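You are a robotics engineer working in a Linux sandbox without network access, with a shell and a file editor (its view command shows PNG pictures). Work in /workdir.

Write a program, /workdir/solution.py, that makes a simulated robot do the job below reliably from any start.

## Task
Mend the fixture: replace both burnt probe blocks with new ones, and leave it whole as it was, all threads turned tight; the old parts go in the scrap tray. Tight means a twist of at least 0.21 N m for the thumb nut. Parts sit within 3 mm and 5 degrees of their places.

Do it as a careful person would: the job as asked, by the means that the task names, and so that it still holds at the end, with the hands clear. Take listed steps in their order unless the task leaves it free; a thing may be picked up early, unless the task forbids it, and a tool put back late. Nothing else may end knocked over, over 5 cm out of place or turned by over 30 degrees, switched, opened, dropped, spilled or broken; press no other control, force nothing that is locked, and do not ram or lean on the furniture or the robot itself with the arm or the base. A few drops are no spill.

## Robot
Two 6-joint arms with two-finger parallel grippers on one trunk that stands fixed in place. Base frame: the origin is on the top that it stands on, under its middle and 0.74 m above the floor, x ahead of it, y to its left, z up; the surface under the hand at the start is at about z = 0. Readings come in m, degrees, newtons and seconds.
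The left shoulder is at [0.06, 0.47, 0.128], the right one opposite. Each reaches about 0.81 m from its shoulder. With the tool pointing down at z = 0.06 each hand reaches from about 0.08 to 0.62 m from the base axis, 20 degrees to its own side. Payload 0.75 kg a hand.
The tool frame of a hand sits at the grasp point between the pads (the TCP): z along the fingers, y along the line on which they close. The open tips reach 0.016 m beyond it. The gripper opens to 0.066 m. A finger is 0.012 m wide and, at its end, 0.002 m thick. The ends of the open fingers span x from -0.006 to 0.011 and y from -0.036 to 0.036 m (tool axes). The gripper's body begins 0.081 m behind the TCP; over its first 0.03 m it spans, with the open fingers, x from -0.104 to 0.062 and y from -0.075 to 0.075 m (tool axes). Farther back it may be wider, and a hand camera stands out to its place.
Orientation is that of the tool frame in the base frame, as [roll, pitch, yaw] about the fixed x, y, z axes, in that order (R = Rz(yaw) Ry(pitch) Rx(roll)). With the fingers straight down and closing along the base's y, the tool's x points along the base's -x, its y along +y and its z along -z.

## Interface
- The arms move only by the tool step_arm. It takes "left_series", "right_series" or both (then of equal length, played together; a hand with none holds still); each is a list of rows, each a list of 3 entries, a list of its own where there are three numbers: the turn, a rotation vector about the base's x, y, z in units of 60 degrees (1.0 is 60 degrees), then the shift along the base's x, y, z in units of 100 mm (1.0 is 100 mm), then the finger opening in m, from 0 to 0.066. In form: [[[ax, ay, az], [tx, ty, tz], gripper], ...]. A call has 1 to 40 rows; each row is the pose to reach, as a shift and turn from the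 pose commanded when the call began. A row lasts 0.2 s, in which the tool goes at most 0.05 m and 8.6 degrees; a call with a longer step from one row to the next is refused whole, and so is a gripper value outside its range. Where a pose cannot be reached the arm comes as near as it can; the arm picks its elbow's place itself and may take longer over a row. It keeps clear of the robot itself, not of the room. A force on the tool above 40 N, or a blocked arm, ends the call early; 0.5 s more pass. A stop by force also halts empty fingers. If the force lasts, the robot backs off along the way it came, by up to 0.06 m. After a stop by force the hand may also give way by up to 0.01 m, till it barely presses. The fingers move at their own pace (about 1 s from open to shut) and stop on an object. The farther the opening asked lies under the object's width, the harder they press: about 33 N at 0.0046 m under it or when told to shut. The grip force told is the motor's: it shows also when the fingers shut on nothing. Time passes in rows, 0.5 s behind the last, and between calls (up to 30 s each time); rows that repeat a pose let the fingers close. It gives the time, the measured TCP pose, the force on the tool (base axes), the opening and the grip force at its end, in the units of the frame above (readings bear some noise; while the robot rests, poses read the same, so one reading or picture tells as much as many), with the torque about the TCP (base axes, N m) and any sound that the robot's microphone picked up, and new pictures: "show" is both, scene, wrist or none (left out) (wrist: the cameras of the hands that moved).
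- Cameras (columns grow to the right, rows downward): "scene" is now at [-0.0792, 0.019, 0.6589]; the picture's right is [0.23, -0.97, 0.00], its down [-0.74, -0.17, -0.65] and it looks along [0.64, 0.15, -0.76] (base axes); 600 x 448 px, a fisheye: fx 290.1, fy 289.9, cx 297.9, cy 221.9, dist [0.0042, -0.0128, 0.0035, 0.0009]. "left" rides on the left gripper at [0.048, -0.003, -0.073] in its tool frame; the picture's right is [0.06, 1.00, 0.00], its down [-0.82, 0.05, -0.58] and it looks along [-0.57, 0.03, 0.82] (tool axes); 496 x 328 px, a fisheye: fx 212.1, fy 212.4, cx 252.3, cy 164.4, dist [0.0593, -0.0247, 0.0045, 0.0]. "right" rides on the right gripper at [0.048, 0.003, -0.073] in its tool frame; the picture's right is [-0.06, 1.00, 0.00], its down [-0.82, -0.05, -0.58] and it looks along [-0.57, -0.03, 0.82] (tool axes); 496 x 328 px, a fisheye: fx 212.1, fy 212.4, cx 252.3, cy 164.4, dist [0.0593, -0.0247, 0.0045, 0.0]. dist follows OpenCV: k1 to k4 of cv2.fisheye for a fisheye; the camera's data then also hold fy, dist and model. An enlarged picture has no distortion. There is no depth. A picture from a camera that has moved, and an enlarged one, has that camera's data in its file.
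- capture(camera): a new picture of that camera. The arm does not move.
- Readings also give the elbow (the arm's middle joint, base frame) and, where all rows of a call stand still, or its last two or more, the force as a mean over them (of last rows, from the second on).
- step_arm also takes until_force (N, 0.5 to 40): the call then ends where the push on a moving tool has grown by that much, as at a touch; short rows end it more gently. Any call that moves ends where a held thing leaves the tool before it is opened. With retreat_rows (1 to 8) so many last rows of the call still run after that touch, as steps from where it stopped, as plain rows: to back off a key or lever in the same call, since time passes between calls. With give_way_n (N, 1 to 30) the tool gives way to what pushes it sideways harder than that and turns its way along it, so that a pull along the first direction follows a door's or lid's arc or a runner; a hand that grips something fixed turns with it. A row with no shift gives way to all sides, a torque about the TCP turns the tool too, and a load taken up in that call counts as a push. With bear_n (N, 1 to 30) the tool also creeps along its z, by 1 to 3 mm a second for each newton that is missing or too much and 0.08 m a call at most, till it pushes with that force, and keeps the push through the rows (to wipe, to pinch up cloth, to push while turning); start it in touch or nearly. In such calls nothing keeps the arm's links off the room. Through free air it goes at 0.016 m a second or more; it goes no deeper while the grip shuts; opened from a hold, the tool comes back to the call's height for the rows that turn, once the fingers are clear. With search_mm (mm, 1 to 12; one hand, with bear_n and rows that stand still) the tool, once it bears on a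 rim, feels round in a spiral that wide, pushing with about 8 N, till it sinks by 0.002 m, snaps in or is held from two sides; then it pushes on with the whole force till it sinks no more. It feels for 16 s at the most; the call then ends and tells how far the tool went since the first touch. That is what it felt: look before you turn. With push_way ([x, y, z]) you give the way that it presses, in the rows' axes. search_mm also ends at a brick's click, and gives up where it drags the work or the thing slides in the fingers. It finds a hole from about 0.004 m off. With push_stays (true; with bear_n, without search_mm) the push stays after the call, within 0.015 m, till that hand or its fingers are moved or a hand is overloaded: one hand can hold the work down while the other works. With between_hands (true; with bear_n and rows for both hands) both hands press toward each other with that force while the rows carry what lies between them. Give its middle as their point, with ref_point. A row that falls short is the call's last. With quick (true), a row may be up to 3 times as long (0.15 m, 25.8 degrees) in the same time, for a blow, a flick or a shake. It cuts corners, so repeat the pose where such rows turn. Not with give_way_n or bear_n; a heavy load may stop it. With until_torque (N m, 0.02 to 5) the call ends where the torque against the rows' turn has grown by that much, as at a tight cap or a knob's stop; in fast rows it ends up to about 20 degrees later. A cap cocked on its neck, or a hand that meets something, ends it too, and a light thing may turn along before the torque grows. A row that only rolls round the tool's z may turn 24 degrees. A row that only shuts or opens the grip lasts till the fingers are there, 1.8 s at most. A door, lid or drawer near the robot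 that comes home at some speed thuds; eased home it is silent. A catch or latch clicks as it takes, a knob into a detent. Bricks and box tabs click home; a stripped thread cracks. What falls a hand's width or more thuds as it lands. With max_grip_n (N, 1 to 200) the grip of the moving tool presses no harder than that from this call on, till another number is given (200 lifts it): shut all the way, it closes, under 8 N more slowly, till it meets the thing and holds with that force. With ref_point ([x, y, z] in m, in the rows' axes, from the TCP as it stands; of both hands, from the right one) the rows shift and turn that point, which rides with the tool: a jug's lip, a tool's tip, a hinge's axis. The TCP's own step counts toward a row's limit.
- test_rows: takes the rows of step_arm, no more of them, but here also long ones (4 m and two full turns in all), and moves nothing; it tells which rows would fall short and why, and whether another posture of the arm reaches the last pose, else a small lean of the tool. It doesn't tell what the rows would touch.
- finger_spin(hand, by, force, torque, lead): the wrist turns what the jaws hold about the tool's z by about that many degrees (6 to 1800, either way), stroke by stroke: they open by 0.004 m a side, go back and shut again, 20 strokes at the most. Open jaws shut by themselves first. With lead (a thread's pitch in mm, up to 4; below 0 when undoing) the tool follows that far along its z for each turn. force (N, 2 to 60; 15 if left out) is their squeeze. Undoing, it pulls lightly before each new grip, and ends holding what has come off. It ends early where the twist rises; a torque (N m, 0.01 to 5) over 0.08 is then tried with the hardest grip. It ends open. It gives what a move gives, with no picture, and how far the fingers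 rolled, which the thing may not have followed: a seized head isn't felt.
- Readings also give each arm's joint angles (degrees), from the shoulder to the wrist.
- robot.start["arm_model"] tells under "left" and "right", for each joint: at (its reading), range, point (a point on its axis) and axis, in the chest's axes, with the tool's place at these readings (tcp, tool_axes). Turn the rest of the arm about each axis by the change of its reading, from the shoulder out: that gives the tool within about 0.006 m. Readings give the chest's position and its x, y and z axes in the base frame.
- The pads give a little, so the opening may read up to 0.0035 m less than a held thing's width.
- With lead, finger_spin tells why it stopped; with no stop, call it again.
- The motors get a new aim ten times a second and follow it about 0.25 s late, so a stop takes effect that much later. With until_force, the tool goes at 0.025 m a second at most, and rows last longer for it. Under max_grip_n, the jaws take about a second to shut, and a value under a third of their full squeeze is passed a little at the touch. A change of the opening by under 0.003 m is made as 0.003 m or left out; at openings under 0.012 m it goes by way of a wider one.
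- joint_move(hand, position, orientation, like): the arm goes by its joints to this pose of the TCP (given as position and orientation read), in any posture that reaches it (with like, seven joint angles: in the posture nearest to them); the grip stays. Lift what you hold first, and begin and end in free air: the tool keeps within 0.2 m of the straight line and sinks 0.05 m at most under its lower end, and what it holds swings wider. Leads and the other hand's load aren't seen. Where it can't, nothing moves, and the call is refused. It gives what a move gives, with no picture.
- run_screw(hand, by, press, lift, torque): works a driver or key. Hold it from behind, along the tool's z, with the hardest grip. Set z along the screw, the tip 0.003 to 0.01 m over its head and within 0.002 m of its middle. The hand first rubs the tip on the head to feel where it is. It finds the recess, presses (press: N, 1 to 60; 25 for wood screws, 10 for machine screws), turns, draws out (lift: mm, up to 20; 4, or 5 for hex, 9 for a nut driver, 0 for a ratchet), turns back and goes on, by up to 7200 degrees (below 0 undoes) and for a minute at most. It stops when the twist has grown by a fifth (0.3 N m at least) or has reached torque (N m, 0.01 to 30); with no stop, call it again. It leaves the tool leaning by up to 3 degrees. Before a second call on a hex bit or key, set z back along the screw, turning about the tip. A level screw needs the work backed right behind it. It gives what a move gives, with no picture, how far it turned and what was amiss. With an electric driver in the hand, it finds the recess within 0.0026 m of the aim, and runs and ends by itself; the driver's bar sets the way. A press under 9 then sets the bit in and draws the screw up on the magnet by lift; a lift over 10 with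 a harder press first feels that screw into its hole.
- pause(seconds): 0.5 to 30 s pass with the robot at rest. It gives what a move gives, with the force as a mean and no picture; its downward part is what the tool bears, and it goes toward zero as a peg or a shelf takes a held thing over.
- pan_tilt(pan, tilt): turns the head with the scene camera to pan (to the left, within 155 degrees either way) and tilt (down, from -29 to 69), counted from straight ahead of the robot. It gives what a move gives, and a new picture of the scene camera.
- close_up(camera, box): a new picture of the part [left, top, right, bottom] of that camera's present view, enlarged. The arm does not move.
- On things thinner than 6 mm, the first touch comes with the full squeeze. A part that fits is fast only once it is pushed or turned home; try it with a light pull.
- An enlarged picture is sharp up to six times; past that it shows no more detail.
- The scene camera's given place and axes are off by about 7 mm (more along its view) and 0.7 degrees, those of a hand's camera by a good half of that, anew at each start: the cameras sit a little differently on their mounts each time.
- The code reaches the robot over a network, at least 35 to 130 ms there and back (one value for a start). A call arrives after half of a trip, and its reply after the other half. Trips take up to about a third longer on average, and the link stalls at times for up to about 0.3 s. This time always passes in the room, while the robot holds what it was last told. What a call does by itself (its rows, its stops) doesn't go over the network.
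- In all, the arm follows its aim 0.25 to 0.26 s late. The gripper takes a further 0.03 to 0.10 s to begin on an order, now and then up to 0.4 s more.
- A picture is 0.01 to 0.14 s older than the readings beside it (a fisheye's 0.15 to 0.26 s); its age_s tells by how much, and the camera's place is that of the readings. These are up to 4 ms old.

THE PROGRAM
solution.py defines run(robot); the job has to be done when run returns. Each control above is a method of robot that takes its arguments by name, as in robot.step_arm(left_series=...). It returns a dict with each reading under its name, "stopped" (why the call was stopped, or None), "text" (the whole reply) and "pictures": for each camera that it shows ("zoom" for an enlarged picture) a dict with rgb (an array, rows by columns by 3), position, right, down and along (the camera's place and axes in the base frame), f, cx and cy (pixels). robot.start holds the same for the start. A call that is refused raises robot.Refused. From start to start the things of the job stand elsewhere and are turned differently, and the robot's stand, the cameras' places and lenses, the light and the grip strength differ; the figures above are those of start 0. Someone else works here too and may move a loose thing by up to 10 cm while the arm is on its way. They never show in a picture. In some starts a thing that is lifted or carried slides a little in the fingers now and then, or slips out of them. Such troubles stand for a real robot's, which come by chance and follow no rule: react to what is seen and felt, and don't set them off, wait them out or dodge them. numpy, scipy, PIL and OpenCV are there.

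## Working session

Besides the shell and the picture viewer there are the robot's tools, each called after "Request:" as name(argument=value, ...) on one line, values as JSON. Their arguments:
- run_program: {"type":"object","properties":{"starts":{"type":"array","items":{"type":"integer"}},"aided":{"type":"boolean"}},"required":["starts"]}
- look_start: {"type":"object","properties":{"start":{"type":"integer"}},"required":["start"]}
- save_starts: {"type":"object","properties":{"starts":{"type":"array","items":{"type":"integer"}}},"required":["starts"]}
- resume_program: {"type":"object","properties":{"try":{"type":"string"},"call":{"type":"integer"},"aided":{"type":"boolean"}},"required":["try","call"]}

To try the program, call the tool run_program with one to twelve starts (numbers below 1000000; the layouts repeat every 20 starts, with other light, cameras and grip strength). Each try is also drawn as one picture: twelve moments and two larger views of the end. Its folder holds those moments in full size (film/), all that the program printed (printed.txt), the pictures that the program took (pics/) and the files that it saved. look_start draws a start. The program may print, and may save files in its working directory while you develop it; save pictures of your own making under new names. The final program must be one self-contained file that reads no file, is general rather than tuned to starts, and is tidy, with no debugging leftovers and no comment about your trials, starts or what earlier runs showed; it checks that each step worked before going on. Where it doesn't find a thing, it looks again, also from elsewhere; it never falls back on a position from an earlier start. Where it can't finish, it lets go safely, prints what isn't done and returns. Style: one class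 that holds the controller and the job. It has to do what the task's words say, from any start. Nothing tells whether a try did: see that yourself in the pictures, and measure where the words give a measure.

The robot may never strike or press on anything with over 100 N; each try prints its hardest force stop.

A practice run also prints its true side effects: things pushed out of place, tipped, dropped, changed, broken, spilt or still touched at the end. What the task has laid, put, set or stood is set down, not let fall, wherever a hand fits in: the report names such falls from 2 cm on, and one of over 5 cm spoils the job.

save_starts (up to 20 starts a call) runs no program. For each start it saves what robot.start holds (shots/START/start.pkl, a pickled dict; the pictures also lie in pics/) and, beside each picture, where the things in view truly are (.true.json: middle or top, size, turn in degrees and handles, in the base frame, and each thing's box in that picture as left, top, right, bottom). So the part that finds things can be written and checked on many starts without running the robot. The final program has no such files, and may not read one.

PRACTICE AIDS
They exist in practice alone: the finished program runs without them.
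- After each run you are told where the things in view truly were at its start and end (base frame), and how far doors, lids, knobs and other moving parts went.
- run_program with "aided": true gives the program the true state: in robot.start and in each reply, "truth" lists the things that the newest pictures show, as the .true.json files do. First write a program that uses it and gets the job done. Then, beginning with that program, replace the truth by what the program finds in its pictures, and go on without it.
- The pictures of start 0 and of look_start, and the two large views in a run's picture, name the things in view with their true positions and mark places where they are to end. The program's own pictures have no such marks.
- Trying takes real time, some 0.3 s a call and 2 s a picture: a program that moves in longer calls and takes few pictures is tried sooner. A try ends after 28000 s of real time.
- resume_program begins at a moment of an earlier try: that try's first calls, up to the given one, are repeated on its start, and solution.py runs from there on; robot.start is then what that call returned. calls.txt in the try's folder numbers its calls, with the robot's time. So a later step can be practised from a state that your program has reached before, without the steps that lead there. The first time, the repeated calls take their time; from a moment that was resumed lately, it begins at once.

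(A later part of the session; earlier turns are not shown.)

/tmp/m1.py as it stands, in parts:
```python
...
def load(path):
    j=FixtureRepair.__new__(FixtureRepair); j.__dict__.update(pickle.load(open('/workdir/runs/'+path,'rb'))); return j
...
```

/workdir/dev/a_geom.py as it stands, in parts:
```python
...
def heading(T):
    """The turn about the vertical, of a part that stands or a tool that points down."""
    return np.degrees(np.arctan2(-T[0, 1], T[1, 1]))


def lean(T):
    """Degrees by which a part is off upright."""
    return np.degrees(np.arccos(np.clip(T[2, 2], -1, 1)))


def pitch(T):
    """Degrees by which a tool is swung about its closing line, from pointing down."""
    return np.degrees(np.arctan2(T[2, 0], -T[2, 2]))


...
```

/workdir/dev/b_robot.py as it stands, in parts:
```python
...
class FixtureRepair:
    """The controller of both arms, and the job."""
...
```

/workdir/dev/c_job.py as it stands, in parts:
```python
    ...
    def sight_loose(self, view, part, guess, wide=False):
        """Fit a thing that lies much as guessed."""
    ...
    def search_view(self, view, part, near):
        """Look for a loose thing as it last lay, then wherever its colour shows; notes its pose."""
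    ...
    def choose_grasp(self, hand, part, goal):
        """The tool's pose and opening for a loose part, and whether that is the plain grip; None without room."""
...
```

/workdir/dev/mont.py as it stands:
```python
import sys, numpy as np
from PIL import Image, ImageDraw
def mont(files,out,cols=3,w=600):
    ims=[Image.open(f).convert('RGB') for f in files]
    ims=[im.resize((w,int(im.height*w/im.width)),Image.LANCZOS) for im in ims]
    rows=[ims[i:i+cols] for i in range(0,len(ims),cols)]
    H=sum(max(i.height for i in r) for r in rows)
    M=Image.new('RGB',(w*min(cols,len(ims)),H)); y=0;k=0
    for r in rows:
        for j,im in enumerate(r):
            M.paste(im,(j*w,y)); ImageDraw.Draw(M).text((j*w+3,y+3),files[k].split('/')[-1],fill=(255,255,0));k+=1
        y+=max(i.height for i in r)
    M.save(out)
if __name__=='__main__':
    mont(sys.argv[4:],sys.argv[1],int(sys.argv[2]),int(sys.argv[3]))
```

Request:
run_program(starts=[87,88,89,90,91,92,93,94,95,96,97,98])

```text
start 87: the program ran to its end; ended at 1386 s after 578 calls; force stops 0; side effects: none; picture: runs/041_start87/film.png
truly, at the start (base frame, m): probe block middle [0.273, -0.329, 0.023], turned -107.0 degrees; probe block middle [0.175, -0.05, 0.049], turned -90.0 degrees; probe block middle [0.256, -0.386, 0.023], turned -107.0 degrees; guide plate middle [0.175, -0.05, 0.053], turned -90.0 degrees; nest plate middle [0.175, -0.05, 0.063], turned -90.0 degrees; thumb nut middle [0.175, 0.02, 0.075], turned -90.0 degrees; thumb nut middle [0.175, -0.12, 0.075], turned -90.0 degrees; burnt probe block middle [0.175, -0.016, 0.049], turned -90.0 degrees; burnt probe block middle [0.175, -0.084, 0.049], turned -90.0 degrees; scrap tray inside top [0.255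, 0.22, 0.004], turned -90.0 degrees; block tray middle [0.264, -0.357, 0.008], turned -107.0 degrees; leaflet middle [0.504, -0.102, 0.133], turned -87.0 degrees; scrap tray middle [0.255, 0.22, 0.013], turned -90.0 degrees
truly, at the end (base frame, m): probe block middle [0.175, -0.016, 0.049], turned -90.0 degrees; probe block middle [0.175, -0.05, 0.049], turned -90.0 degrees; probe block middle [0.175, -0.084, 0.049], turned -90.0 degrees; guide plate middle [0.175, -0.05, 0.053], turned -90.0 degrees; nest plate middle [0.175, -0.051, 0.063], turned -90.0 degrees; thumb nut middle [0.175, 0.02, 0.075], turned -173.0 degrees; thumb nut middle [0.175, -0.12, 0.075], turned 170.0 degrees; burnt probe block middle [0.256, 0.193, 0.023], turned -90.0 degrees; burnt probe block middle [0.256, 0.253, 0.023], turned -90.0 degrees; scrap tray inside top [0.255, 0.22, 0.004], turned -90.0 degrees; block tray middle [0.264, -0.357, 0.008], turned -107.0 degrees; scrap tray middle [0.255, 0.22, 0.013], turned -90.0 degrees; leaflet middle [0.504, -0.102, 0.133], turned -87.0 degrees
The fixture is mended.

start 88: the program ran to its end; ended at 1426 s after 607 calls; force stops 0; side effects: none; picture: runs/041_start88/film.png
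truly, at the start (base frame, m): probe block middle [0.184, -0.281, 0.023], turned -126.0 degrees; probe block middle [0.225, -0.05, 0.049], turned -90.0 degrees; probe block middle [0.149, -0.33, 0.023], turned -126.0 degrees; guide plate middle [0.225, -0.05, 0.053], turned -90.0 degrees; nest plate middle [0.225, -0.05, 0.063], turned -90.0 degrees; thumb nut middle [0.225, 0.02, 0.075], turned -90.0 degrees; thumb nut middle [0.225, -0.12, 0.075], turned -90.0 degrees; burnt probe block middle [0.225, -0.016, 0.049], turned -90.0 degrees; burnt probe block middle [0.225, -0.084, 0.049], turned -90.0 degrees; scrap tray inside top [0.305, 0.22, 0.004], turned -90.0 degrees; scrap tray middle [0.305, 0.22, 0.013], turned -90.0 degrees; block tray middle [0.166, -0.305, 0.008], turned -126.0 degrees; leaflet middle [0.504, -0.163, 0.133], turned -98.0 degrees
truly, at the end (base frame, m): probe block middle [0.225, -0.016, 0.049], turned -90.0 degrees; probe block middle [0.225, -0.05, 0.049], turned -90.0 degrees; probe block middle [0.225, -0.084, 0.049], turned -90.0 degrees; guide plate middle [0.225, -0.051, 0.053], turned -90.0 degrees; nest plate middle [0.225, -0.05, 0.063], turned -90.0 degrees; thumb nut middle [0.225, 0.02, 0.075], turned -175.0 degrees; thumb nut middle [0.225, -0.12, 0.075], turned 169.0 degrees; burnt probe block middle [0.307, 0.194, 0.023], turned -89.0 degrees; burnt probe block middle [0.305, 0.257, 0.023], turned -89.0 degrees; scrap tray inside top [0.305, 0.22, 0.004], turned -90.0 degrees; block tray middle [0.166, -0.305, 0.008], turned -126.0 degrees; scrap tray middle [0.305, 0.22, 0.013], turned -90.0 degrees; leaflet middle [0.504, -0.163, 0.133], turned -98.0 degrees
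The fixture is mended.

start 89: the program ran to its end; ended at 1435 s after 607 calls; force stops 0; side effects: none; picture: runs/041_start89/film.png
truly, at the start (base frame, m): probe block middle [0.078, -0.185, 0.023], turned -91.0 degrees; probe block middle [0.125, 0.05, 0.049], turned -90.0 degrees; probe block middle [0.077, -0.245, 0.023], turned -91.0 degrees; guide plate middle [0.125, 0.05, 0.053], turned -90.0 degrees; nest plate middle [0.125, 0.05, 0.063], turned -90.0 degrees; thumb nut middle [0.125, 0.12, 0.075], turned -90.0 degrees; thumb nut middle [0.125, -0.02, 0.075], turned -90.0 degrees; burnt probe block middle [0.125, 0.084, 0.049], turned -90.0 degrees; burnt probe block middle [0.125, 0.016, 0.049], turned -90.0 degrees; scrap tray inside top [0.205, 0.32, 0.004], turned -90.0 degrees; leaflet middle [0.431, 0.138, 0.133], turned -80.0 degrees; scrap tray middle [0.205, 0.32, 0.013], turned -90.0 degrees; block tray middle [0.078, -0.215, 0.008], turned -91.0 degrees
truly, at the end (base frame, m): probe block middle [0.125, 0.084, 0.049], turned -90.0 degrees; probe block middle [0.125, 0.05, 0.049], turned -90.0 degrees; probe block middle [0.125, 0.016, 0.049], turned -90.0 degrees; guide plate middle [0.124, 0.05, 0.053], turned -90.0 degrees; nest plate middle [0.124, 0.051, 0.063], turned -90.0 degrees; thumb nut middle [0.125, 0.12, 0.075], turned -146.0 degrees; thumb nut middle [0.125, -0.02, 0.075], turned -173.0 degrees; burnt probe block middle [0.206, 0.295, 0.023], turned -89.0 degrees; burnt probe block middle [0.205, 0.356, 0.023], turned -90.0 degrees; scrap tray inside top [0.205, 0.32, 0.004], turned -90.0 degrees; scrap tray middle [0.205, 0.32, 0.013], turned -90.0 degrees; leaflet middle [0.431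, 0.138, 0.133], turned -80.0 degrees; block tray middle [0.078, -0.215, 0.008], turned -91.0 degrees
The fixture is mended.

start 90: the program ran to its end; ended at 524 s after 216 calls; force stops 0; side effects: pf guide is still touched; picture: runs/041_start90/film.png
truly, at the start (base frame, m): probe block middle [0.169, -0.248, 0.023], turned -103.0 degrees; probe block middle [0.125, 0.05, 0.049], turned -90.0 degrees; probe block middle [0.155, -0.306, 0.023], turned -103.0 degrees; guide plate middle [0.125, 0.05, 0.053], turned -90.0 degrees; nest plate middle [0.125, 0.05, 0.063], turned -90.0 degrees; thumb nut middle [0.125, 0.12, 0.075], turned -90.0 degrees; thumb nut middle [0.125, -0.02, 0.075], turned -90.0 degrees; burnt probe block middle [0.125, 0.084, 0.049], turned -90.0 degrees; burnt probe block middle [0.125, 0.016, 0.049], turned -90.0 degrees; scrap tray inside top [0.205, 0.32, 0.004], turned -90.0 degrees; leaflet middle [0.427, -0.005, 0.133], turned -80.0 degrees; block tray middle [0.162, -0.277, 0.008], turned -103.0 degrees; scrap tray middle [0.205, 0.32, 0.013], turned -90.0 degrees
truly, at the end (base frame, m): probe block middle [0.169, -0.248, 0.023], turned -103.0 degrees; probe block middle [0.125, 0.05, 0.049], turned -90.0 degrees; probe block middle [0.155, -0.306, 0.023], turned -103.0 degrees; guide plate middle [0.232, -0.032, 0.125], turned -91.0 degrees; nest plate middle [0.345, 0.36, 0.006], turned -91.0 degrees; thumb nut middle [-0.033, 0.188, 0.008], turned 173.0 degrees; thumb nut middle [0.147, -0.137, 0.008], turned -132.0 degrees; burnt probe block middle [0.125, 0.084, 0.049], turned -90.0 degrees; burnt probe block middle [0.125, 0.016, 0.049], turned -90.0 degrees; scrap tray inside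 top [0.205, 0.32, 0.004], turned -90.0 degrees; leaflet middle [0.427, -0.005, 0.133], turned -80.0 degrees; block tray middle [0.162, -0.277, 0.008], turned -103.0 degrees; scrap tray middle [0.205, 0.32, 0.013], turned -90.0 degrees
Trouble: the guide plate left the fingers.
Trouble: something is in the hand's way.
Trouble: something is in the way of the guide plate.
Trouble: something is in the hand's way.
Trouble: there is no room for the guide plate.
Trouble: there is no room for the guide plate.
Trouble: there is no room for the guide plate.
Trouble: there is no room for the guide plate.
Giving up: a step failed 8 times. Not done: take the nuts and plates off; put the burnt blocks in the scrap tr
Trouble in clearing the hands: there is no room for the guide plate.
Trouble in clearing the hands: there is no room for the guide plate.
Trouble in clearing the hands: there is no room for the guide plate.

start 91: the program ran to its end; ended at 1344 s after 556 calls; force stops 0; side effects: none; picture: runs/041_start91/film.png
truly, at the start (base frame, m): probe block middle [0.156, -0.232, 0.023], turned -61.0 degrees; probe block middle [0.225, 0.0, 0.049], turned -90.0 degrees; probe block middle [0.185, -0.284, 0.023], turned -61.0 degrees; guide plate middle [0.225, 0.0, 0.053], turned -90.0 degrees; nest plate middle [0.225, 0.0, 0.063], turned -90.0 degrees; thumb nut middle [0.225, 0.07, 0.075], turned -90.0 degrees; thumb nut middle [0.225, -0.07, 0.075], turned -90.0 degrees; burnt probe block middle [0.225, 0.034, 0.049], turned -90.0 degrees; burnt probe block middle [0.225, -0.034, 0.049], turned -90.0 degrees; scrap tray inside top [0.305, 0.27, 0.004], turned -90.0 degrees; leaflet middle [0.498, -0.006, 0.133], turned -91.0 degrees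; block tray middle [0.171, -0.258, 0.008], turned -61.0 degrees; scrap tray middle [0.305, 0.27, 0.013], turned -90.0 degrees
truly, at the end (base frame, m): probe block middle [0.225, 0.034, 0.049], turned -90.0 degrees; probe block middle [0.225, 0.0, 0.049], turned -90.0 degrees; probe block middle [0.225, -0.034, 0.049], turned -90.0 degrees; guide plate middle [0.225, 0.0, 0.053], turned -90.0 degrees; nest plate middle [0.225, 0.0, 0.063], turned -90.0 degrees; thumb nut middle [0.225, 0.07, 0.075], turned -144.0 degrees; thumb nut middle [0.225, -0.07, 0.075], turned -147.0 degrees; burnt probe block middle [0.305, 0.248, 0.023], turned -89.0 degrees; burnt probe block middle [0.304, 0.307, 0.023], turned -89.0 degrees; scrap tray inside top [0.305, 0.27, 0.004], turned -90.0 degrees; scrap tray middle [0.305, 0.27, 0.013], turned -90.0 degrees; block tray middle [0.171, -0.258, 0.008], turned -61.0 degrees
The fixture is mended.

start 92: the program ran to its end; ended at 1424 s after 591 calls; force stops 0; side effects: none; picture: runs/041_start92/film.png
truly, at the start (base frame, m): probe block middle [0.334, -0.258, 0.023], turned -128.0 degrees; probe block middle [0.275, -0.05, 0.049], turned -90.0 degrees; probe block middle [0.297, -0.305, 0.023], turned -128.0 degrees; guide plate middle [0.275, -0.05, 0.053], turned -90.0 degrees; nest plate middle [0.275, -0.05, 0.063], turned -90.0 degrees; thumb nut middle [0.275, 0.02, 0.075], turned -90.0 degrees; thumb nut middle [0.275, -0.12, 0.075], turned -90.0 degrees; burnt probe block middle [0.275, -0.016, 0.049], turned -90.0 degrees; burnt probe block middle [0.275, -0.084, 0.049], turned -90.0 degrees; scrap tray inside top [0.355, 0.22, 0.004], turned -90.0 degrees; block tray middle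 [0.315, -0.281, 0.008], turned -128.0 degrees; scrap tray middle [0.355, 0.22, 0.013], turned -90.0 degrees; leaflet middle [0.577, -0.111, 0.133], turned -101.0 degrees
truly, at the end (base frame, m): probe block middle [0.275, -0.016, 0.049], turned -90.0 degrees; probe block middle [0.275, -0.05, 0.049], turned -90.0 degrees; probe block middle [0.275, -0.084, 0.049], turned -90.0 degrees; guide plate middle [0.275, -0.051, 0.053], turned -90.0 degrees; nest plate middle [0.274, -0.051, 0.063], turned -90.0 degrees; thumb nut middle [0.275, 0.02, 0.075], turned -144.0 degrees; thumb nut middle [0.275, -0.12, 0.075], turned 156.0 degrees; burnt probe block middle [0.356, 0.196, 0.023], turned -89.0 degrees; burnt probe block middle [0.355, 0.258, 0.023], turned -89.0 degrees; scrap tray inside top [0.355, 0.22, 0.004], turned -90.0 degrees; block tray middle [0.315, -0.281, 0.008], turned -128.0 degrees; scrap tray middle [0.355, 0.22, 0.013], turned -90.0 degrees
The fixture is mended.

start 93: the program ran to its end; ended at 1429 s after 619 calls; force stops 0; side effects: none; picture: runs/041_start93/film.png
truly, at the start (base frame, m): probe block middle [0.148, -0.209, 0.023], turned -117.0 degrees; probe block middle [0.175, 0.05, 0.049], turned -90.0 degrees; probe block middle [0.121, -0.262, 0.023], turned -117.0 degrees; guide plate middle [0.175, 0.05, 0.053], turned -90.0 degrees; nest plate middle [0.175, 0.05, 0.063], turned -90.0 degrees; thumb nut middle [0.175, 0.12, 0.075], turned -90.0 degrees; thumb nut middle [0.175, -0.02, 0.075], turned -90.0 degrees; burnt probe block middle [0.175, 0.084, 0.049], turned -90.0 degrees; burnt probe block middle [0.175, 0.016, 0.049], turned -90.0 degrees; scrap tray inside top [0.255, 0.32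, 0.004], turned -90.0 degrees; leaflet middle [0.492, 0.138, 0.133], turned -92.0 degrees; scrap tray middle [0.255, 0.32, 0.013], turned -90.0 degrees; block tray middle [0.134, -0.235, 0.008], turned -117.0 degrees
truly, at the end (base frame, m): probe block middle [0.175, 0.016, 0.049], turned -90.0 degrees; probe block middle [0.175, 0.05, 0.049], turned -90.0 degrees; probe block middle [0.175, 0.084, 0.049], turned -90.0 degrees; guide plate middle [0.175, 0.051, 0.053], turned -90.0 degrees; nest plate middle [0.175, 0.051, 0.063], turned -90.0 degrees; thumb nut middle [0.175, 0.12, 0.075], turned -144.0 degrees; thumb nut middle [0.175, -0.02, 0.075], turned -115.0 degrees; burnt probe block middle [0.255, 0.293, 0.023], turned -90.0 degrees; burnt probe block middle [0.255, 0.353, 0.023], turned -90.0 degrees; scrap tray inside top [0.255, 0.32, 0.004], turned -90.0 degrees; scrap tray middle [0.255, 0.32, 0.013], turned -90.0 degrees; leaflet middle [0.492, 0.138, 0.133], turned -92.0 degrees; block tray middle [0.134, -0.235, 0.008], turned -117.0 degrees
Trouble: the nut isn't where it was.
The fixture is mended.

start 94: the program ran to its end; ended at 1437 s after 610 calls; force stops 0; side effects: none; picture: runs/041_start94/film.png
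truly, at the start (base frame, m): probe block middle [0.315, -0.282, 0.023], turned -70.0 degrees; probe block middle [0.325, -0.1, 0.049], turned -90.0 degrees; probe block middle [0.335, -0.338, 0.023], turned -70.0 degrees; guide plate middle [0.325, -0.1, 0.053], turned -90.0 degrees; nest plate middle [0.325, -0.1, 0.063], turned -90.0 degrees; thumb nut middle [0.325, -0.03, 0.075], turned -90.0 degrees; thumb nut middle [0.325, -0.17, 0.075], turned -90.0 degrees; burnt probe block middle [0.325, -0.066, 0.049], turned -90.0 degrees; burnt probe block middle [0.325, -0.134, 0.049], turned -90.0 degrees; scrap tray inside top [0.405, 0.17, 0.004], turned -90.0 degrees; block tray middle [0.325, -0.31, 0.008], turned -70.0 degrees; scrap tray middle [0.405, 0.17, 0.013], turned -90.0 degrees; leaflet middle [0.594, -0.089, 0.133], turned -95.0 degrees
truly, at the end (base frame, m): probe block middle [0.325, -0.066, 0.049], turned -90.0 degrees; probe block middle [0.325, -0.1, 0.049], turned -90.0 degrees; probe block middle [0.325, -0.134, 0.049], turned -90.0 degrees; guide plate middle [0.325, -0.101, 0.053], turned -90.0 degrees; nest plate middle [0.324, -0.101, 0.063], turned -90.0 degrees; thumb nut middle [0.325, -0.03, 0.075], turned -149.0 degrees; thumb nut middle [0.325, -0.17, 0.075], turned -148.0 degrees; burnt probe block middle [0.41, 0.147, 0.023], turned -87.0 degrees; burnt probe block middle [0.405, 0.206, 0.023], turned -88.0 degrees; scrap tray inside top [0.405, 0.17, 0.004], turned -90.0 degrees; block tray middle [0.325, -0.31, 0.008], turned -70.0 degrees; scrap tray middle [0.405, 0.17, 0.013], turned -90.0 degrees
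The fixture is mended.

start 95: the program ran to its end; ended at 1533 s after 637 calls; force stops 0; side effects: none; picture: runs/041_start95/film.png
truly, at the start (base frame, m): probe block middle [0.221, -0.336, 0.023], turned -85.0 degrees; probe block middle [0.275, -0.05, 0.049], turned -90.0 degrees; probe block middle [0.227, -0.396, 0.023], turned -85.0 degrees; guide plate middle [0.275, -0.05, 0.053], turned -90.0 degrees; nest plate middle [0.275, -0.05, 0.063], turned -90.0 degrees; thumb nut middle [0.275, 0.02, 0.075], turned -90.0 degrees; thumb nut middle [0.275, -0.12, 0.075], turned -90.0 degrees; burnt probe block middle [0.275, -0.016, 0.049], turned -90.0 degrees; burnt probe block middle [0.275, -0.084, 0.049], turned -90.0 degrees; scrap tray inside top [0.355, 0.22, 0.004], turned -90.0 degrees; scrap tray middle [0.355, 0.22, 0.013], turned -90.0 degrees; leaflet middle [0.582, 0.013, 0.133], turned -80.0 degrees; block tray middle [0.224, -0.366, 0.008], turned -85.0 degrees
truly, at the end (base frame, m): probe block middle [0.275, -0.016, 0.049], turned -90.0 degrees; probe block middle [0.275, -0.05, 0.049], turned -90.0 degrees; probe block middle [0.275, -0.084, 0.049], turned -90.0 degrees; guide plate middle [0.275, -0.051, 0.053], turned -90.0 degrees; nest plate middle [0.275, -0.05, 0.063], turned -90.0 degrees; thumb nut middle [0.275, 0.02, 0.075], turned 157.0 degrees; thumb nut middle [0.275, -0.12, 0.075], turned 168.0 degrees; burnt probe block middle [0.354, 0.196, 0.023], turned -88.0 degrees; burnt probe block middle [0.357, 0.252, 0.023], turned -89.0 degrees; scrap tray inside top [0.355, 0.22, 0.004], turned -90.0 degrees; block tray middle [0.224, -0.366, 0.008], turned -85.0 degrees; scrap tray middle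 [0.355, 0.22, 0.013], turned -90.0 degrees
The fixture is mended.

start 96: the program ran to its end; ended at 1387 s after 571 calls; force stops 0; side effects: none; picture: runs/041_start96/film.png
truly, at the start (base frame, m): probe block middle [0.303, -0.217, 0.023], turned -60.0 degrees; probe block middle [0.325, 0.0, 0.049], turned -90.0 degrees; probe block middle [0.333, -0.269, 0.023], turned -60.0 degrees; guide plate middle [0.325, 0.0, 0.053], turned -90.0 degrees; nest plate middle [0.325, 0.0, 0.063], turned -90.0 degrees; thumb nut middle [0.325, 0.07, 0.075], turned -90.0 degrees; thumb nut middle [0.325, -0.07, 0.075], turned -90.0 degrees; burnt probe block middle [0.325, 0.034, 0.049], turned -90.0 degrees; burnt probe block middle [0.325, -0.034, 0.049], turned -90.0 degrees; scrap tray inside top [0.405, 0.27, 0.004], turned -90.0 degrees; block tray middle [0.318, -0.243, 0.008], turned -60.0 degrees; scrap tray middle [0.405, 0.27, 0.013], turned -90.0 degrees; leaflet middle [0.648, 0.053, 0.133], turned -92.0 degrees
truly, at the end (base frame, m): probe block middle [0.325, -0.034, 0.049], turned -90.0 degrees; probe block middle [0.325, 0.0, 0.049], turned -90.0 degrees; probe block middle [0.325, 0.034, 0.049], turned -90.0 degrees; guide plate middle [0.325, 0.001, 0.053], turned -90.0 degrees; nest plate middle [0.325, 0.0, 0.063], turned -90.0 degrees; thumb nut middle [0.325, 0.07, 0.075], turned 153.0 degrees; thumb nut middle [0.325, -0.07, 0.075], turned -151.0 degrees; burnt probe block middle [0.406, 0.243, 0.023], turned -90.0 degrees; burnt probe block middle [0.407, 0.302, 0.023], turned -90.0 degrees; scrap tray inside top [0.405, 0.27, 0.004], turned -90.0 degrees; scrap tray middle [0.405, 0.27, 0.013], turned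 -90.0 degrees; block tray middle [0.318, -0.243, 0.008], turned -60.0 degrees
The fixture is mended.

start 97: the program ran to its end; ended at 1433 s after 582 calls; force stops 0; side effects: none; picture: runs/041_start97/film.png
truly, at the start (base frame, m): probe block middle [0.194, -0.25, 0.023], turned -117.0 degrees; probe block middle [0.225, 0.0, 0.049], turned -90.0 degrees; probe block middle [0.167, -0.303, 0.023], turned -117.0 degrees; guide plate middle [0.225, 0.0, 0.053], turned -90.0 degrees; nest plate middle [0.225, 0.0, 0.063], turned -90.0 degrees; thumb nut middle [0.225, 0.07, 0.075], turned -90.0 degrees; thumb nut middle [0.225, -0.07, 0.075], turned -90.0 degrees; burnt probe block middle [0.225, 0.034, 0.049], turned -90.0 degrees; burnt probe block middle [0.225, -0.034, 0.049], turned -90.0 degrees; scrap tray inside top [0.305, 0.27, 0.004], turned -90.0 degrees; leaflet middle [0.515, 0.081, 0.133], turned -92.0 degrees; scrap tray middle [0.305, 0.27, 0.013], turned -90.0 degrees; block tray middle [0.18, -0.277, 0.008], turned -117.0 degrees
truly, at the end (base frame, m): probe block middle [0.225, 0.034, 0.049], turned -90.0 degrees; probe block middle [0.225, 0.0, 0.049], turned -90.0 degrees; probe block middle [0.225, -0.034, 0.049], turned -90.0 degrees; guide plate middle [0.225, -0.001, 0.053], turned -90.0 degrees; nest plate middle [0.225, -0.001, 0.063], turned -90.0 degrees; thumb nut middle [0.225, 0.07, 0.075], turned -143.0 degrees; thumb nut middle [0.225, -0.07, 0.075], turned 172.0 degrees; burnt probe block middle [0.304, 0.243, 0.023], turned -90.0 degrees; burnt probe block middle [0.304, 0.302, 0.023], turned -90.0 degrees; scrap tray inside top [0.305, 0.27, 0.004], turned -90.0 degrees; scrap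 tray middle [0.305, 0.27, 0.013], turned -90.0 degrees; block tray middle [0.18, -0.277, 0.008], turned -117.0 degrees
Trouble: the nut isn't where it was.
The fixture is mended.

start 98: the program ran to its end; ended at 1425 s after 607 calls; force stops 0; side effects: none; picture: runs/041_start98/film.png
truly, at the start (base frame, m): probe block middle [0.266, -0.344, 0.023], turned -78.0 degrees; probe block middle [0.325, -0.1, 0.049], turned -90.0 degrees; probe block middle [0.279, -0.403, 0.023], turned -78.0 degrees; guide plate middle [0.325, -0.1, 0.053], turned -90.0 degrees; nest plate middle [0.325, -0.1, 0.063], turned -90.0 degrees; thumb nut middle [0.325, -0.03, 0.075], turned -90.0 degrees; thumb nut middle [0.325, -0.17, 0.075], turned -90.0 degrees; burnt probe block middle [0.325, -0.066, 0.049], turned -90.0 degrees; burnt probe block middle [0.325, -0.134, 0.049], turned -90.0 degrees; scrap tray inside top [0.405, 0.17, 0.004], turned -90.0 degrees; block tray middle [0.273, -0.374, 0.008], turned -78.0 degrees; scrap tray middle [0.405, 0.17, 0.013], turned -90.0 degrees; leaflet middle [0.641, -0.119, 0.133], turned -87.0 degrees
truly, at the end (base frame, m): probe block middle [0.325, -0.066, 0.049], turned -90.0 degrees; probe block middle [0.325, -0.1, 0.049], turned -90.0 degrees; probe block middle [0.325, -0.134, 0.049], turned -90.0 degrees; guide plate middle [0.325, -0.1, 0.053], turned -90.0 degrees; nest plate middle [0.325, -0.1, 0.063], turned -90.0 degrees; thumb nut middle [0.325, -0.03, 0.075], turned -145.0 degrees; thumb nut middle [0.325, -0.17, 0.075], turned -177.0 degrees; burnt probe block middle [0.404, 0.141, 0.023], turned -89.0 degrees; burnt probe block middle [0.403, 0.202, 0.023], turned -89.0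 degrees; scrap tray inside top [0.405, 0.17, 0.004], turned -90.0 degrees; block tray middle [0.273, -0.374, 0.008], turned -78.0 degrees; scrap tray middle [0.405, 0.17, 0.013], turned -90.0 degrees
Trouble: the burnt block left the fingers.
Trouble: stopped in row 1 (right hand): the held thing left the tool; the commanded pose is now the measured o
Trouble: the nut left the fingers.
The fixture is mended.
```

```bash
cd /workdir; n=$(grep -n "left the fingers" runs/041_start90/log.txt | head -1 | cut -d: -f1); sed -n "$((n-12)),\$p" runs/041_start90/log.txt | cut -c1-160
```

```text
   [156] fit#33 sight_loose share 0.97 d [-0.41  2.89  1.64 -0.43  0.12 -0.08] [337. 367.   2.] lean 0 merit 0.85
   [156] search_view nest plate True [337.46 367.44   1.81] lean 0 heading 0
== [156] t=382.0 set_aside ['nest plate'] -> 
   [163] fit#34 sight_fixture share 1.00 d [-0.34  0.67 -0.67 -0.05 -0.5   0.02]
   [163] fit#35 sight_fixture share 1.00 d [ 0.02 -0.1  -0.31  0.08  0.06  0.  ]
   [165] t=403.2 settle left n=2 ok=True miss [-0.58  0.24 -1.66  0.25  0.02 -0.03]
   [166] fit#36 sight_fixture share 0.99 d [ 0.44  0.04  1.14 -0.11 -0.11  0.06]
   [166] fit#37 sight_fixture share 0.99 d [ 0.01 -0.22 -0.25  0.12  0.09  0.01]
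   [167] t=408.3 settle left n=1 ok=True miss [-0.58  0.62  0.92  0.14  0.13 -0.08]
== [169] t=413.9 take_off ['left', 'guide plate'] -> 
   [169] choose_landing [434. 404.] lean 0 tool pitch 0 heading -90
   [170] STOPPED step_arm stopped in row 6 (left hand): the held thing left the tool; the commanded pose is now the 
Trouble: the guide plate left the fingers.
== [173] t=420.3 free_hands [] -> 
   [176] fit#38 sight_fixture share 0.62 d [-1.22  1.33 -0.83 -0.21  0.16  0.04]
   [176] fit#39 sight_fixture share 0.62 d [-1.35  1.36 -0.8  -0.21  0.58  0.03]
   [176] fit#40 sight_fixture share 0.62 d [-0.02  0.02 -0.02 -0.03  0.04 -0.  ]
   [176] fit#41 sight_seated share 0.56 d [1.36 0.07 1.65 0.45 0.24 1.27]
   [176] sight_seated guide plate True raised 11.6
== [176] t=422.8 look_for ['guide plate'] -> 
   [184] fit#42 sight_fixture share 0.68 d [ 0.57 -0.71  0.32  0.14  0.52 -0.02]
   [184] fit#43 sight_fixture share 0.68 d [ 0.51 -0.81  0.29  0.26  0.68 -0.02]
   [184] fit#44 sight_fixture share 0.97 d [-0.06 -0.24 -0.03  0.04 -0.01 -0.1 ]
   [187] t=449.5 settle left n=3 ok=True miss [ 0.33  0.07 -0.6   0.03 -0.16 -0.04]
   [188] fit#45 sight_fixture share 0.64 d [ 0.52 -0.03  0.54 -0.02 -0.22 -0.11]
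   [188] fit#46 sight_fixture share 0.64 d [ 0.53 -0.06  0.54 -0.02 -0.24 -0.11]
   [188] fit#47 sight_fixture share 0.95 d [ 0.04 -0.15 -0.04  0.07  0.    0.06]
   [189] t=454.7 settle left n=1 ok=True miss [-0.24 -0.44  1.1  -0.33  0.06 -0.18]
== [191] t=460.1 take_off ['left', 'guide plate'] -> 
   [191] choose_landing [434. 404.] lean 0 tool pitch -0 heading -90
   [196] fit#48 sight_held share 0.25 d [ 0.1   0.14 -3.09 -0.   -0.43 -0.73]
   [196] sight_held tips in part [ -0.43   0.02 -10.53] pitch 8.2 heading -90.8
Trouble: something is in the hand's way.
   [200] choose_landing [-102.  278.] lean 0 tool pitch 8 heading -91
   [204] fit#49 sight_held share 0.95 d [-0.09  0.12  0.06 -0.64  0.12 -0.09]
   [204] sight_held tips in part [ -0.55   0.11 -10.45] pitch 8.1 heading -90.8
   [206] t=500.4 settle left n=2 ok=True miss [-0.56 -0.08  0.05  0.09 -0.12  0.04]
   [207] lower 10.4 lag 3.9
Trouble: something is in the way of the guide plate.
   [209] choose_landing [232. -34.] lean 0 tool pitch 8 heading -91
   [213] fit#50 sight_held share 0.97 d [-0.    0.14 -0.04 -0.69  0.09 -0.11]
   [213] sight_held tips in part [ -0.69   0.12 -10.49] pitch 8.0 heading -90.8
Trouble: something is in the hand's way.
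Trouble: there is no room for the guide plate.
Trouble: there is no room for the guide plate.
Trouble: there is no room for the guide plate.
Trouble: there is no room for the guide plate.
Giving up: a step failed 8 times. Not done: take the nuts and plates off; put the burnt blocks in the scrap tray; fit the new blocks; put the plates back; screw
Trouble in clearing the hands: there is no room for the guide plate.
Trouble in clearing the hands: there is no room for the guide plate.
Trouble in clearing the hands: there is no room for the guide plate.
```

View /workdir/runs/041_start90/film.png

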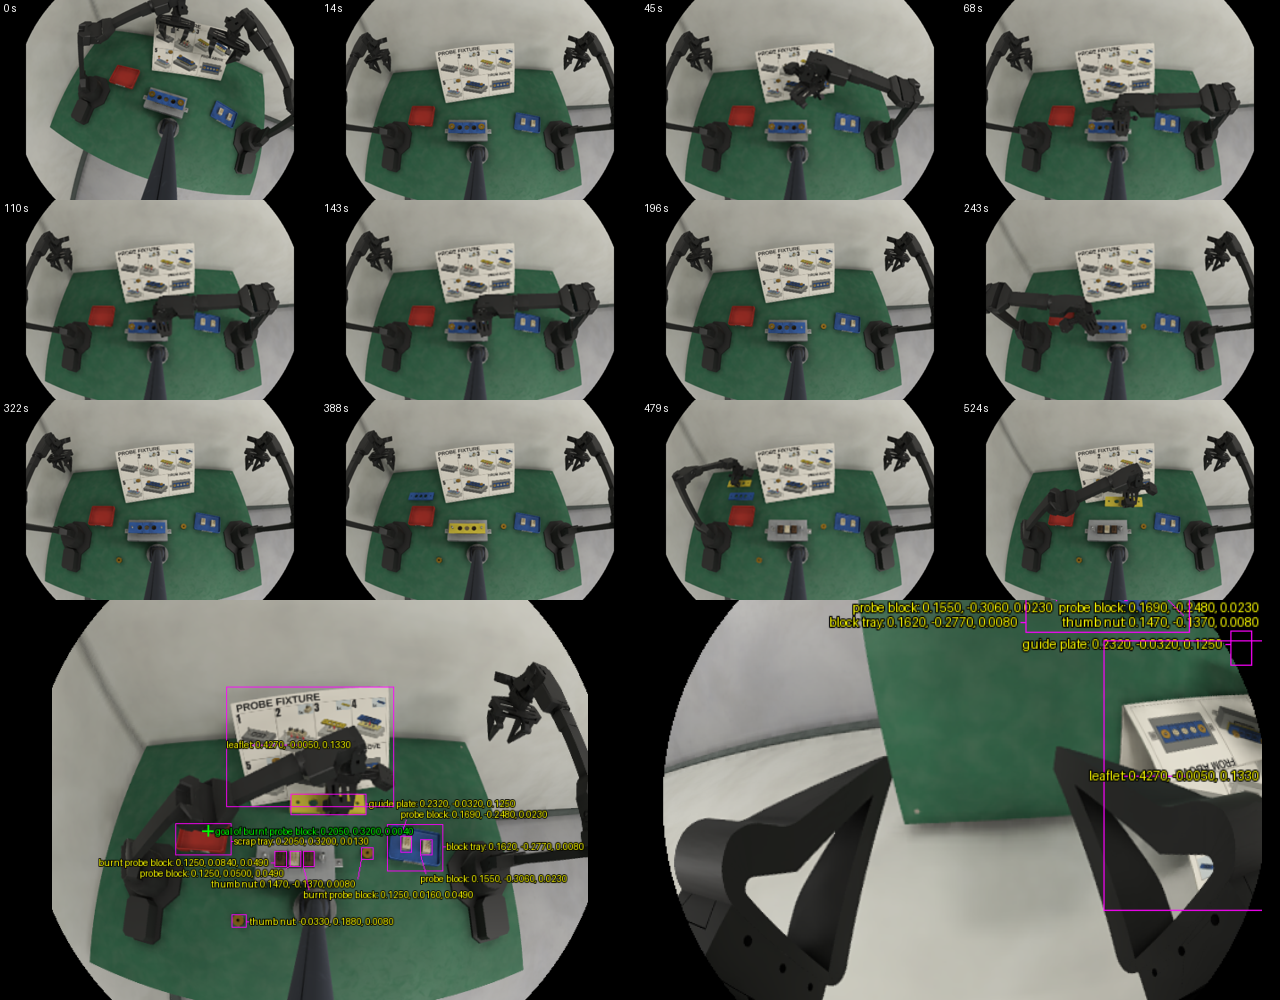

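```bash
cd /workdir; cat /tmp/t9.py | head -30; cat > /tmp/t10.py <<'E'
import sys,pickle,numpy as np
src=''.join(open('/workdir/dev/'+f).read() for f in ('a_geom.py','b_robot.py','c_job.py'))
exec(src)
np.set_printoptions(precision=1,suppress=True)
j=FixtureRepair.__new__(FixtureRepair); j.__dict__.update(pickle.load(open('/workdir/runs/041_start90/ck/173.pkl','rb')))
part=[p for p in j.parts if p['kind']=='guide plate'][0]
for n in (40,44,47):
    view=pickle.load(open(f'/workdir/runs/041_start90/fits/{n:03d}.pkl','rb'))[0][0][0]
    part.update(fitted=False,seen=False)
    ok=j.search_view(view,part,j.fixture)
    T=part['pose']; print(n,ok,(inv(j.fixture)@T)[:3,3]*1000,lean(T),heading(inv(j.fixture)@T), j.sight_loose(view,part,T)[1:3])
    c=j.choose_grasp('left',part,None); print(c and (c[0][:3,3]*1000,pitch(c[0]),c[1:]))
E
python3 /tmp/t10.py; python3 dev/mont.py /tmp/m.png 3 500 runs/041_start90/fits/041_0.jpg runs/041_start90/fits/044_0.jpg runs/041_start90/fits/049_0.jpg
```

```text
"""t9.py SRC OUT mode globs: offline search on recorded views"""
import sys,pickle,glob,time,os
os.environ['OMP_NUM_THREADS']='1'; os.environ['OPENBLAS_NUM_THREADS']='1'
exec(''.join(open(sys.argv[1]+'/'+f).read() for f in ('a_geom.py','b_robot.py','c_job.py')))
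cv2.setNumThreads(1)
from multiprocessing import Pool
def one(f):
    view,part,near,d=pickle.load(open(f,'rb'))
    j=FixtureRepair.__new__(FixtureRepair); j.__dict__.update(d)
    for p in j.parts:
        if p['solids'][0]['hue']: p['solids']=KINDS[p['kind']]['solids']
    j.scrap_tray['solids']=SCRAP_TRAY['solids']
    j.headroom=np.ones(MAP.shape[:2])
    me=j.scrap_tray if 'place' not in part else [p for p in j.parts if p['kind']==part['kind'] and np.allclose(p['place'],part['place'])][-1]
    if sys.argv[3]=='fresh': me['seen']=False
    t=time.time(); r=j.search_view(view,me,near); t=time.time()-t
    if not r: return f,(False,None,0,0,t)
    F=j.sight_loose(view,me,me['pose'])
    return f,(r,me['pose'],F.share,F.merit,t)
if __name__=='__main__':
    fs=[f for g in sys.argv[4:] for f in sorted(glob.glob(g))]
    R=dict(Pool(2).map(one,fs,1)); pickle.dump(R,open(sys.argv[2],'wb'))
40 True [ 1.6  2.2 70.2] 10.238799520484605 1.9138638119390183 (np.float64(0.9845201238390093), np.float32(0.87603307))
(array([118.3,  59.2,  84.5]), np.float64(-7.999999999999998), (0.064, False))
44 True [ 3.2 -0.6 71.3] 10.106833049342404 1.7423958754264668 (np.float64(0.9488054607508533), np.float32(0.8348348))
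(array([119.9,  56.4,  85.6]), np.float64(-8.0), (0.064, False))
47 True [ 2.5  0.4 71.2] 10.576906183243183 1.747822689437639 (np.float64(0.9619771863117871), np.float32(0.8349835))
(array([119.1,  57.4,  85.5]), np.float64(-8.0), (0.064, False))
```

View /tmp/m.png

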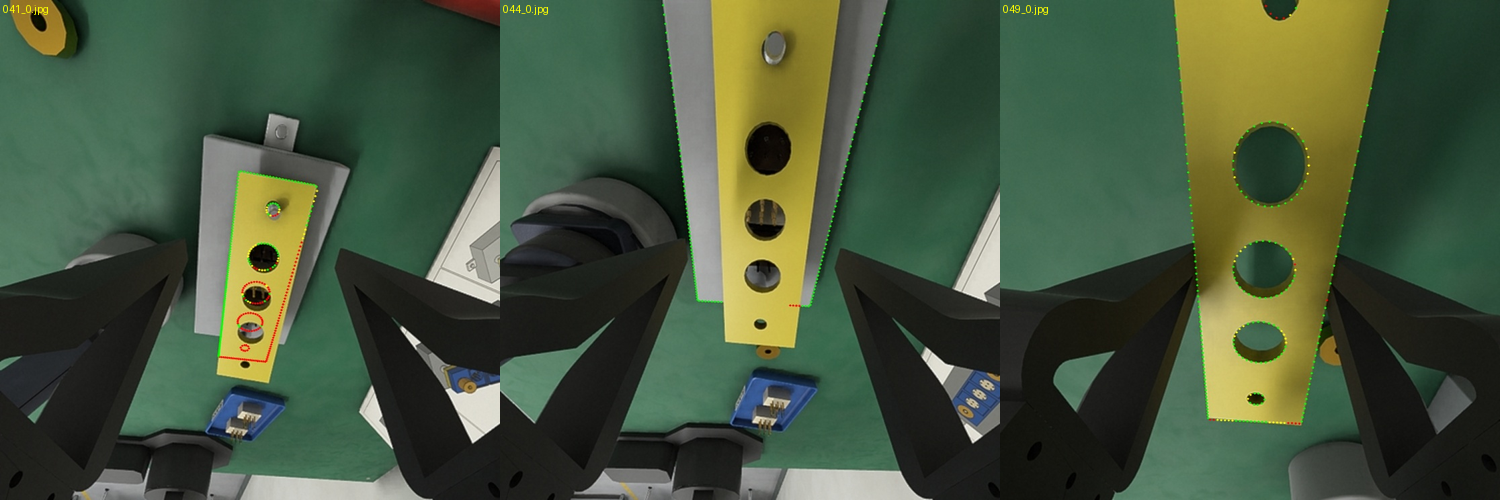

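```bash
cd /workdir; for r in 031 036 040 041; do cat runs/${r}_start*/log.txt; done | grep -A1 "sight_seated share" | awk '/sight_seated share/{s=$5} /sight_seated [a-z]+ .*(True|False)/{print $3, s, $(NF-2)}' | sort -k1,1 -k2,2n | awk '$2<0.88' | xargs -n21; n=$(grep -n "left the fingers" runs/041_start98/log.txt | head -1 | cut -d: -f1); sed -n "$((n-4)),$((n+62))p" runs/041_start98/log.txt | grep -v "sight_fixture\|settle" | cut -c1-150
```

```text
block 0.87 True guide 0.01 False guide 0.04 False guide 0.04 False guide 0.56 True nest 0.00 False nest 0.87 True
nut 0.00 False nut 0.00 False nut 0.00 False nut 0.00 False nut 0.08 False nut 0.17 False nut 0.17 False
nut 0.73 True nut 0.80 True nut 0.81 True nut 0.84 True
== [185] t=444.7 take_off ['right', 'burnt block'] -> 
   [185] choose_landing [204.  -8.] lean 0 tool pitch 0 heading 90
Trouble: the burnt block left the fingers.
   [189] STOPPED step_arm stopped in row 1 (right hand): the held thing left the tool; the commanded pose is now the
Trouble: stopped in row 1 (right hand): the held thing left the tool; the commanded pose is now the measured one.
== [194] t=458.3 free_hands [] -> 
   [196] fit#46 sight_loose share 0.99 d [ 0.04  0.09 -0.17  0.27 -0.19 -0.43] [208.  -7.  -4.] lean 0 merit 0.49
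   [196] fit#47 sight_loose share 0.99 d [ 0.02  0.06 -0.14  0.01 -0.03 -0.35] [208.  -7.  -3.] lean 2 merit 0.49
   [196] search_view burnt block True [207.92  -6.81  -2.89] lean 0 heading -1
== [196] t=459.7 look_for ['burnt block'] -> 
   [203] fit#48 sight_loose share 0.99 d [-0.6  -0.64  0.04  0.02  0.13  0.59] [206. -10.  -3.] lean 0 merit 0.60
   [203] search_view burnt block True [206.31 -10.44  -2.85] lean 0 heading -0
   [203] choose_grasp [206.28 -14.14  24.65] pitch 0 heading -90 roll 0 need 0 (0.05, True)
   [210] fit#49 sight_loose share 0.99 d [-0.5   0.04  1.33  0.03  0.19 -0.14] [207. -10.  -2.] lean 0 merit 0.71
== [213] t=500.3 pick_up ['left', 'burnt block'] -> True
   [216] fit#50 sight_loose share 0.87 d [ 0.62 -0.25  1.08  0.47 -0.96  0.91] [409. 168.   1.] lean 1 merit 0.72
   [216] search_view scrap tray True [408.62 167.75   1.08] lean 0 heading 1
   [216] choose_landing [408.14 197.75] lean 0 tool pitch -0 heading -89
   [219] fit#51 sight_held share 0.79 d [-0.48  0.02 -0.15 -0.01 -0.43 -0.18]
   [219] sight_held tips in part [-0.02  1.03 12.1 ] pitch 0.3 heading -90.2
   [223] lower -0.5 lag 4.4
== [226] t=527.4 set_down ['left'] -> 
   [229] fit#52 sight_loose share 0.94 d [ 0.28  0.25  0.77  0.92 -1.03  0.  ] [408. 167.   2.] lean 1 merit 0.77
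   [229] search_view scrap tray True [407.89 167.     1.86] lean 0 heading 1
   [229] fit#53 sight_loose share 0.77 d [ 0.58  0.18 -0.41  0.02 -0.18 -0.14] [407. 198.   5.] lean 1 merit 0.47
   [229] fit#54 sight_loose share 0.85 d [-0.11  0.08  0.34  0.06 -0.13 -0.38] [408. 198.   3.] lean 0 merit 0.53
   [229] fit#55 sight_loose share 0.96 d [-0.02 -0.03  0.11 -0.19  0.01  0.08] [409. 195.   1.] lean 6 merit 0.59
   [229] search_view burnt block True [408.65 195.26   0.59] lean 0 heading 0
== [229] t=531.4 scrap ['burnt block'] -> 
== [242] t=563.9 take_off ['right', 'burnt block'] -> 
   [242] choose_landing [204.  -8.] lean 0 tool pitch 0 heading 90
   [246] fit#60 sight_held share 0.96 d [-0.51 -0.13  1.15 -0.04 -0.48  0.26]
   [246] sight_held tips in part [-0.13 -1.62 11.9 ] pitch 0.6 heading 90.3
   [249] lower -0.7 lag 4.9
== [252] t=584.3 set_down ['right'] -> 
   [258] fit#61 sight_loose share 0.95 d [-0.07 -1.4  -2.52  0.08  0.24  0.31] [206. -13.  -2.] lean 0 merit 0.59
   [258] search_view burnt block True [205.98 -12.56  -2.35] lean 0 heading 0
   [258] choose_grasp [206.01 -16.26  25.15] pitch 0 heading -90 roll 0 need 0 (0.05, True)
   [264] fit#62 sight_loose share 0.97 d [ 0.31  0.    0.86  0.01  0.12 -0.3 ] [206. -14.  -1.] lean 0 merit 0.71
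== [268] t=621.4 pick_up ['left', 'burnt block'] -> True
   [271] fit#63 sight_loose share 0.73 d [-0.37  0.3  -0.42  0.15  0.3  -0.03] [408. 167.  -0.] lean 0 merit 0.60
   [271] fit#64 sight_loose share 0.82 d [ 0.47 -0.24 -0.76  0.46 -0.84 -0.51] [408. 168.   1.] lean 1 merit 0.68
   [271] fit#65 sight_loose share 0.84 d [ 0.51 -0.28 -0.72 -0.05 -0.26 -0.48] [409. 168.   1.] lean 2 merit 0.69
   [271] search_view scrap tray True [408.65 167.81   1.01] lean 0 heading 1
   [271] choose_landing [409.04 137.81] lean 0 tool pitch -0 heading -89
   [274] fit#66 sight_held share 0.77 d [-0.63 -0.01 -0.37  0.   -2.39 -0.24]
   [274] sight_held tips in part [ 0.01  0.17 10.58] pitch 2.3 heading -90.2
   [279] lower -0.7 lag 5.8
== [282] t=653.0 set_down ['left'] -> 
   [285] fit#67 sight_loose share 0.92 d [ 0.27  0.39  0.32  0.94 -1.09  0.04] [408. 167.   1.] lean 1 merit 0.76
   [285] search_view scrap tray True [407.91 167.2    1.34] lean 0 heading 1
   [285] fit#68 sight_loose share 0.84 d [ 0.16  0.21 -0.49 -0.06  0.01  0.18] [408. 137.   5.] lean 1 merit 0.53
```

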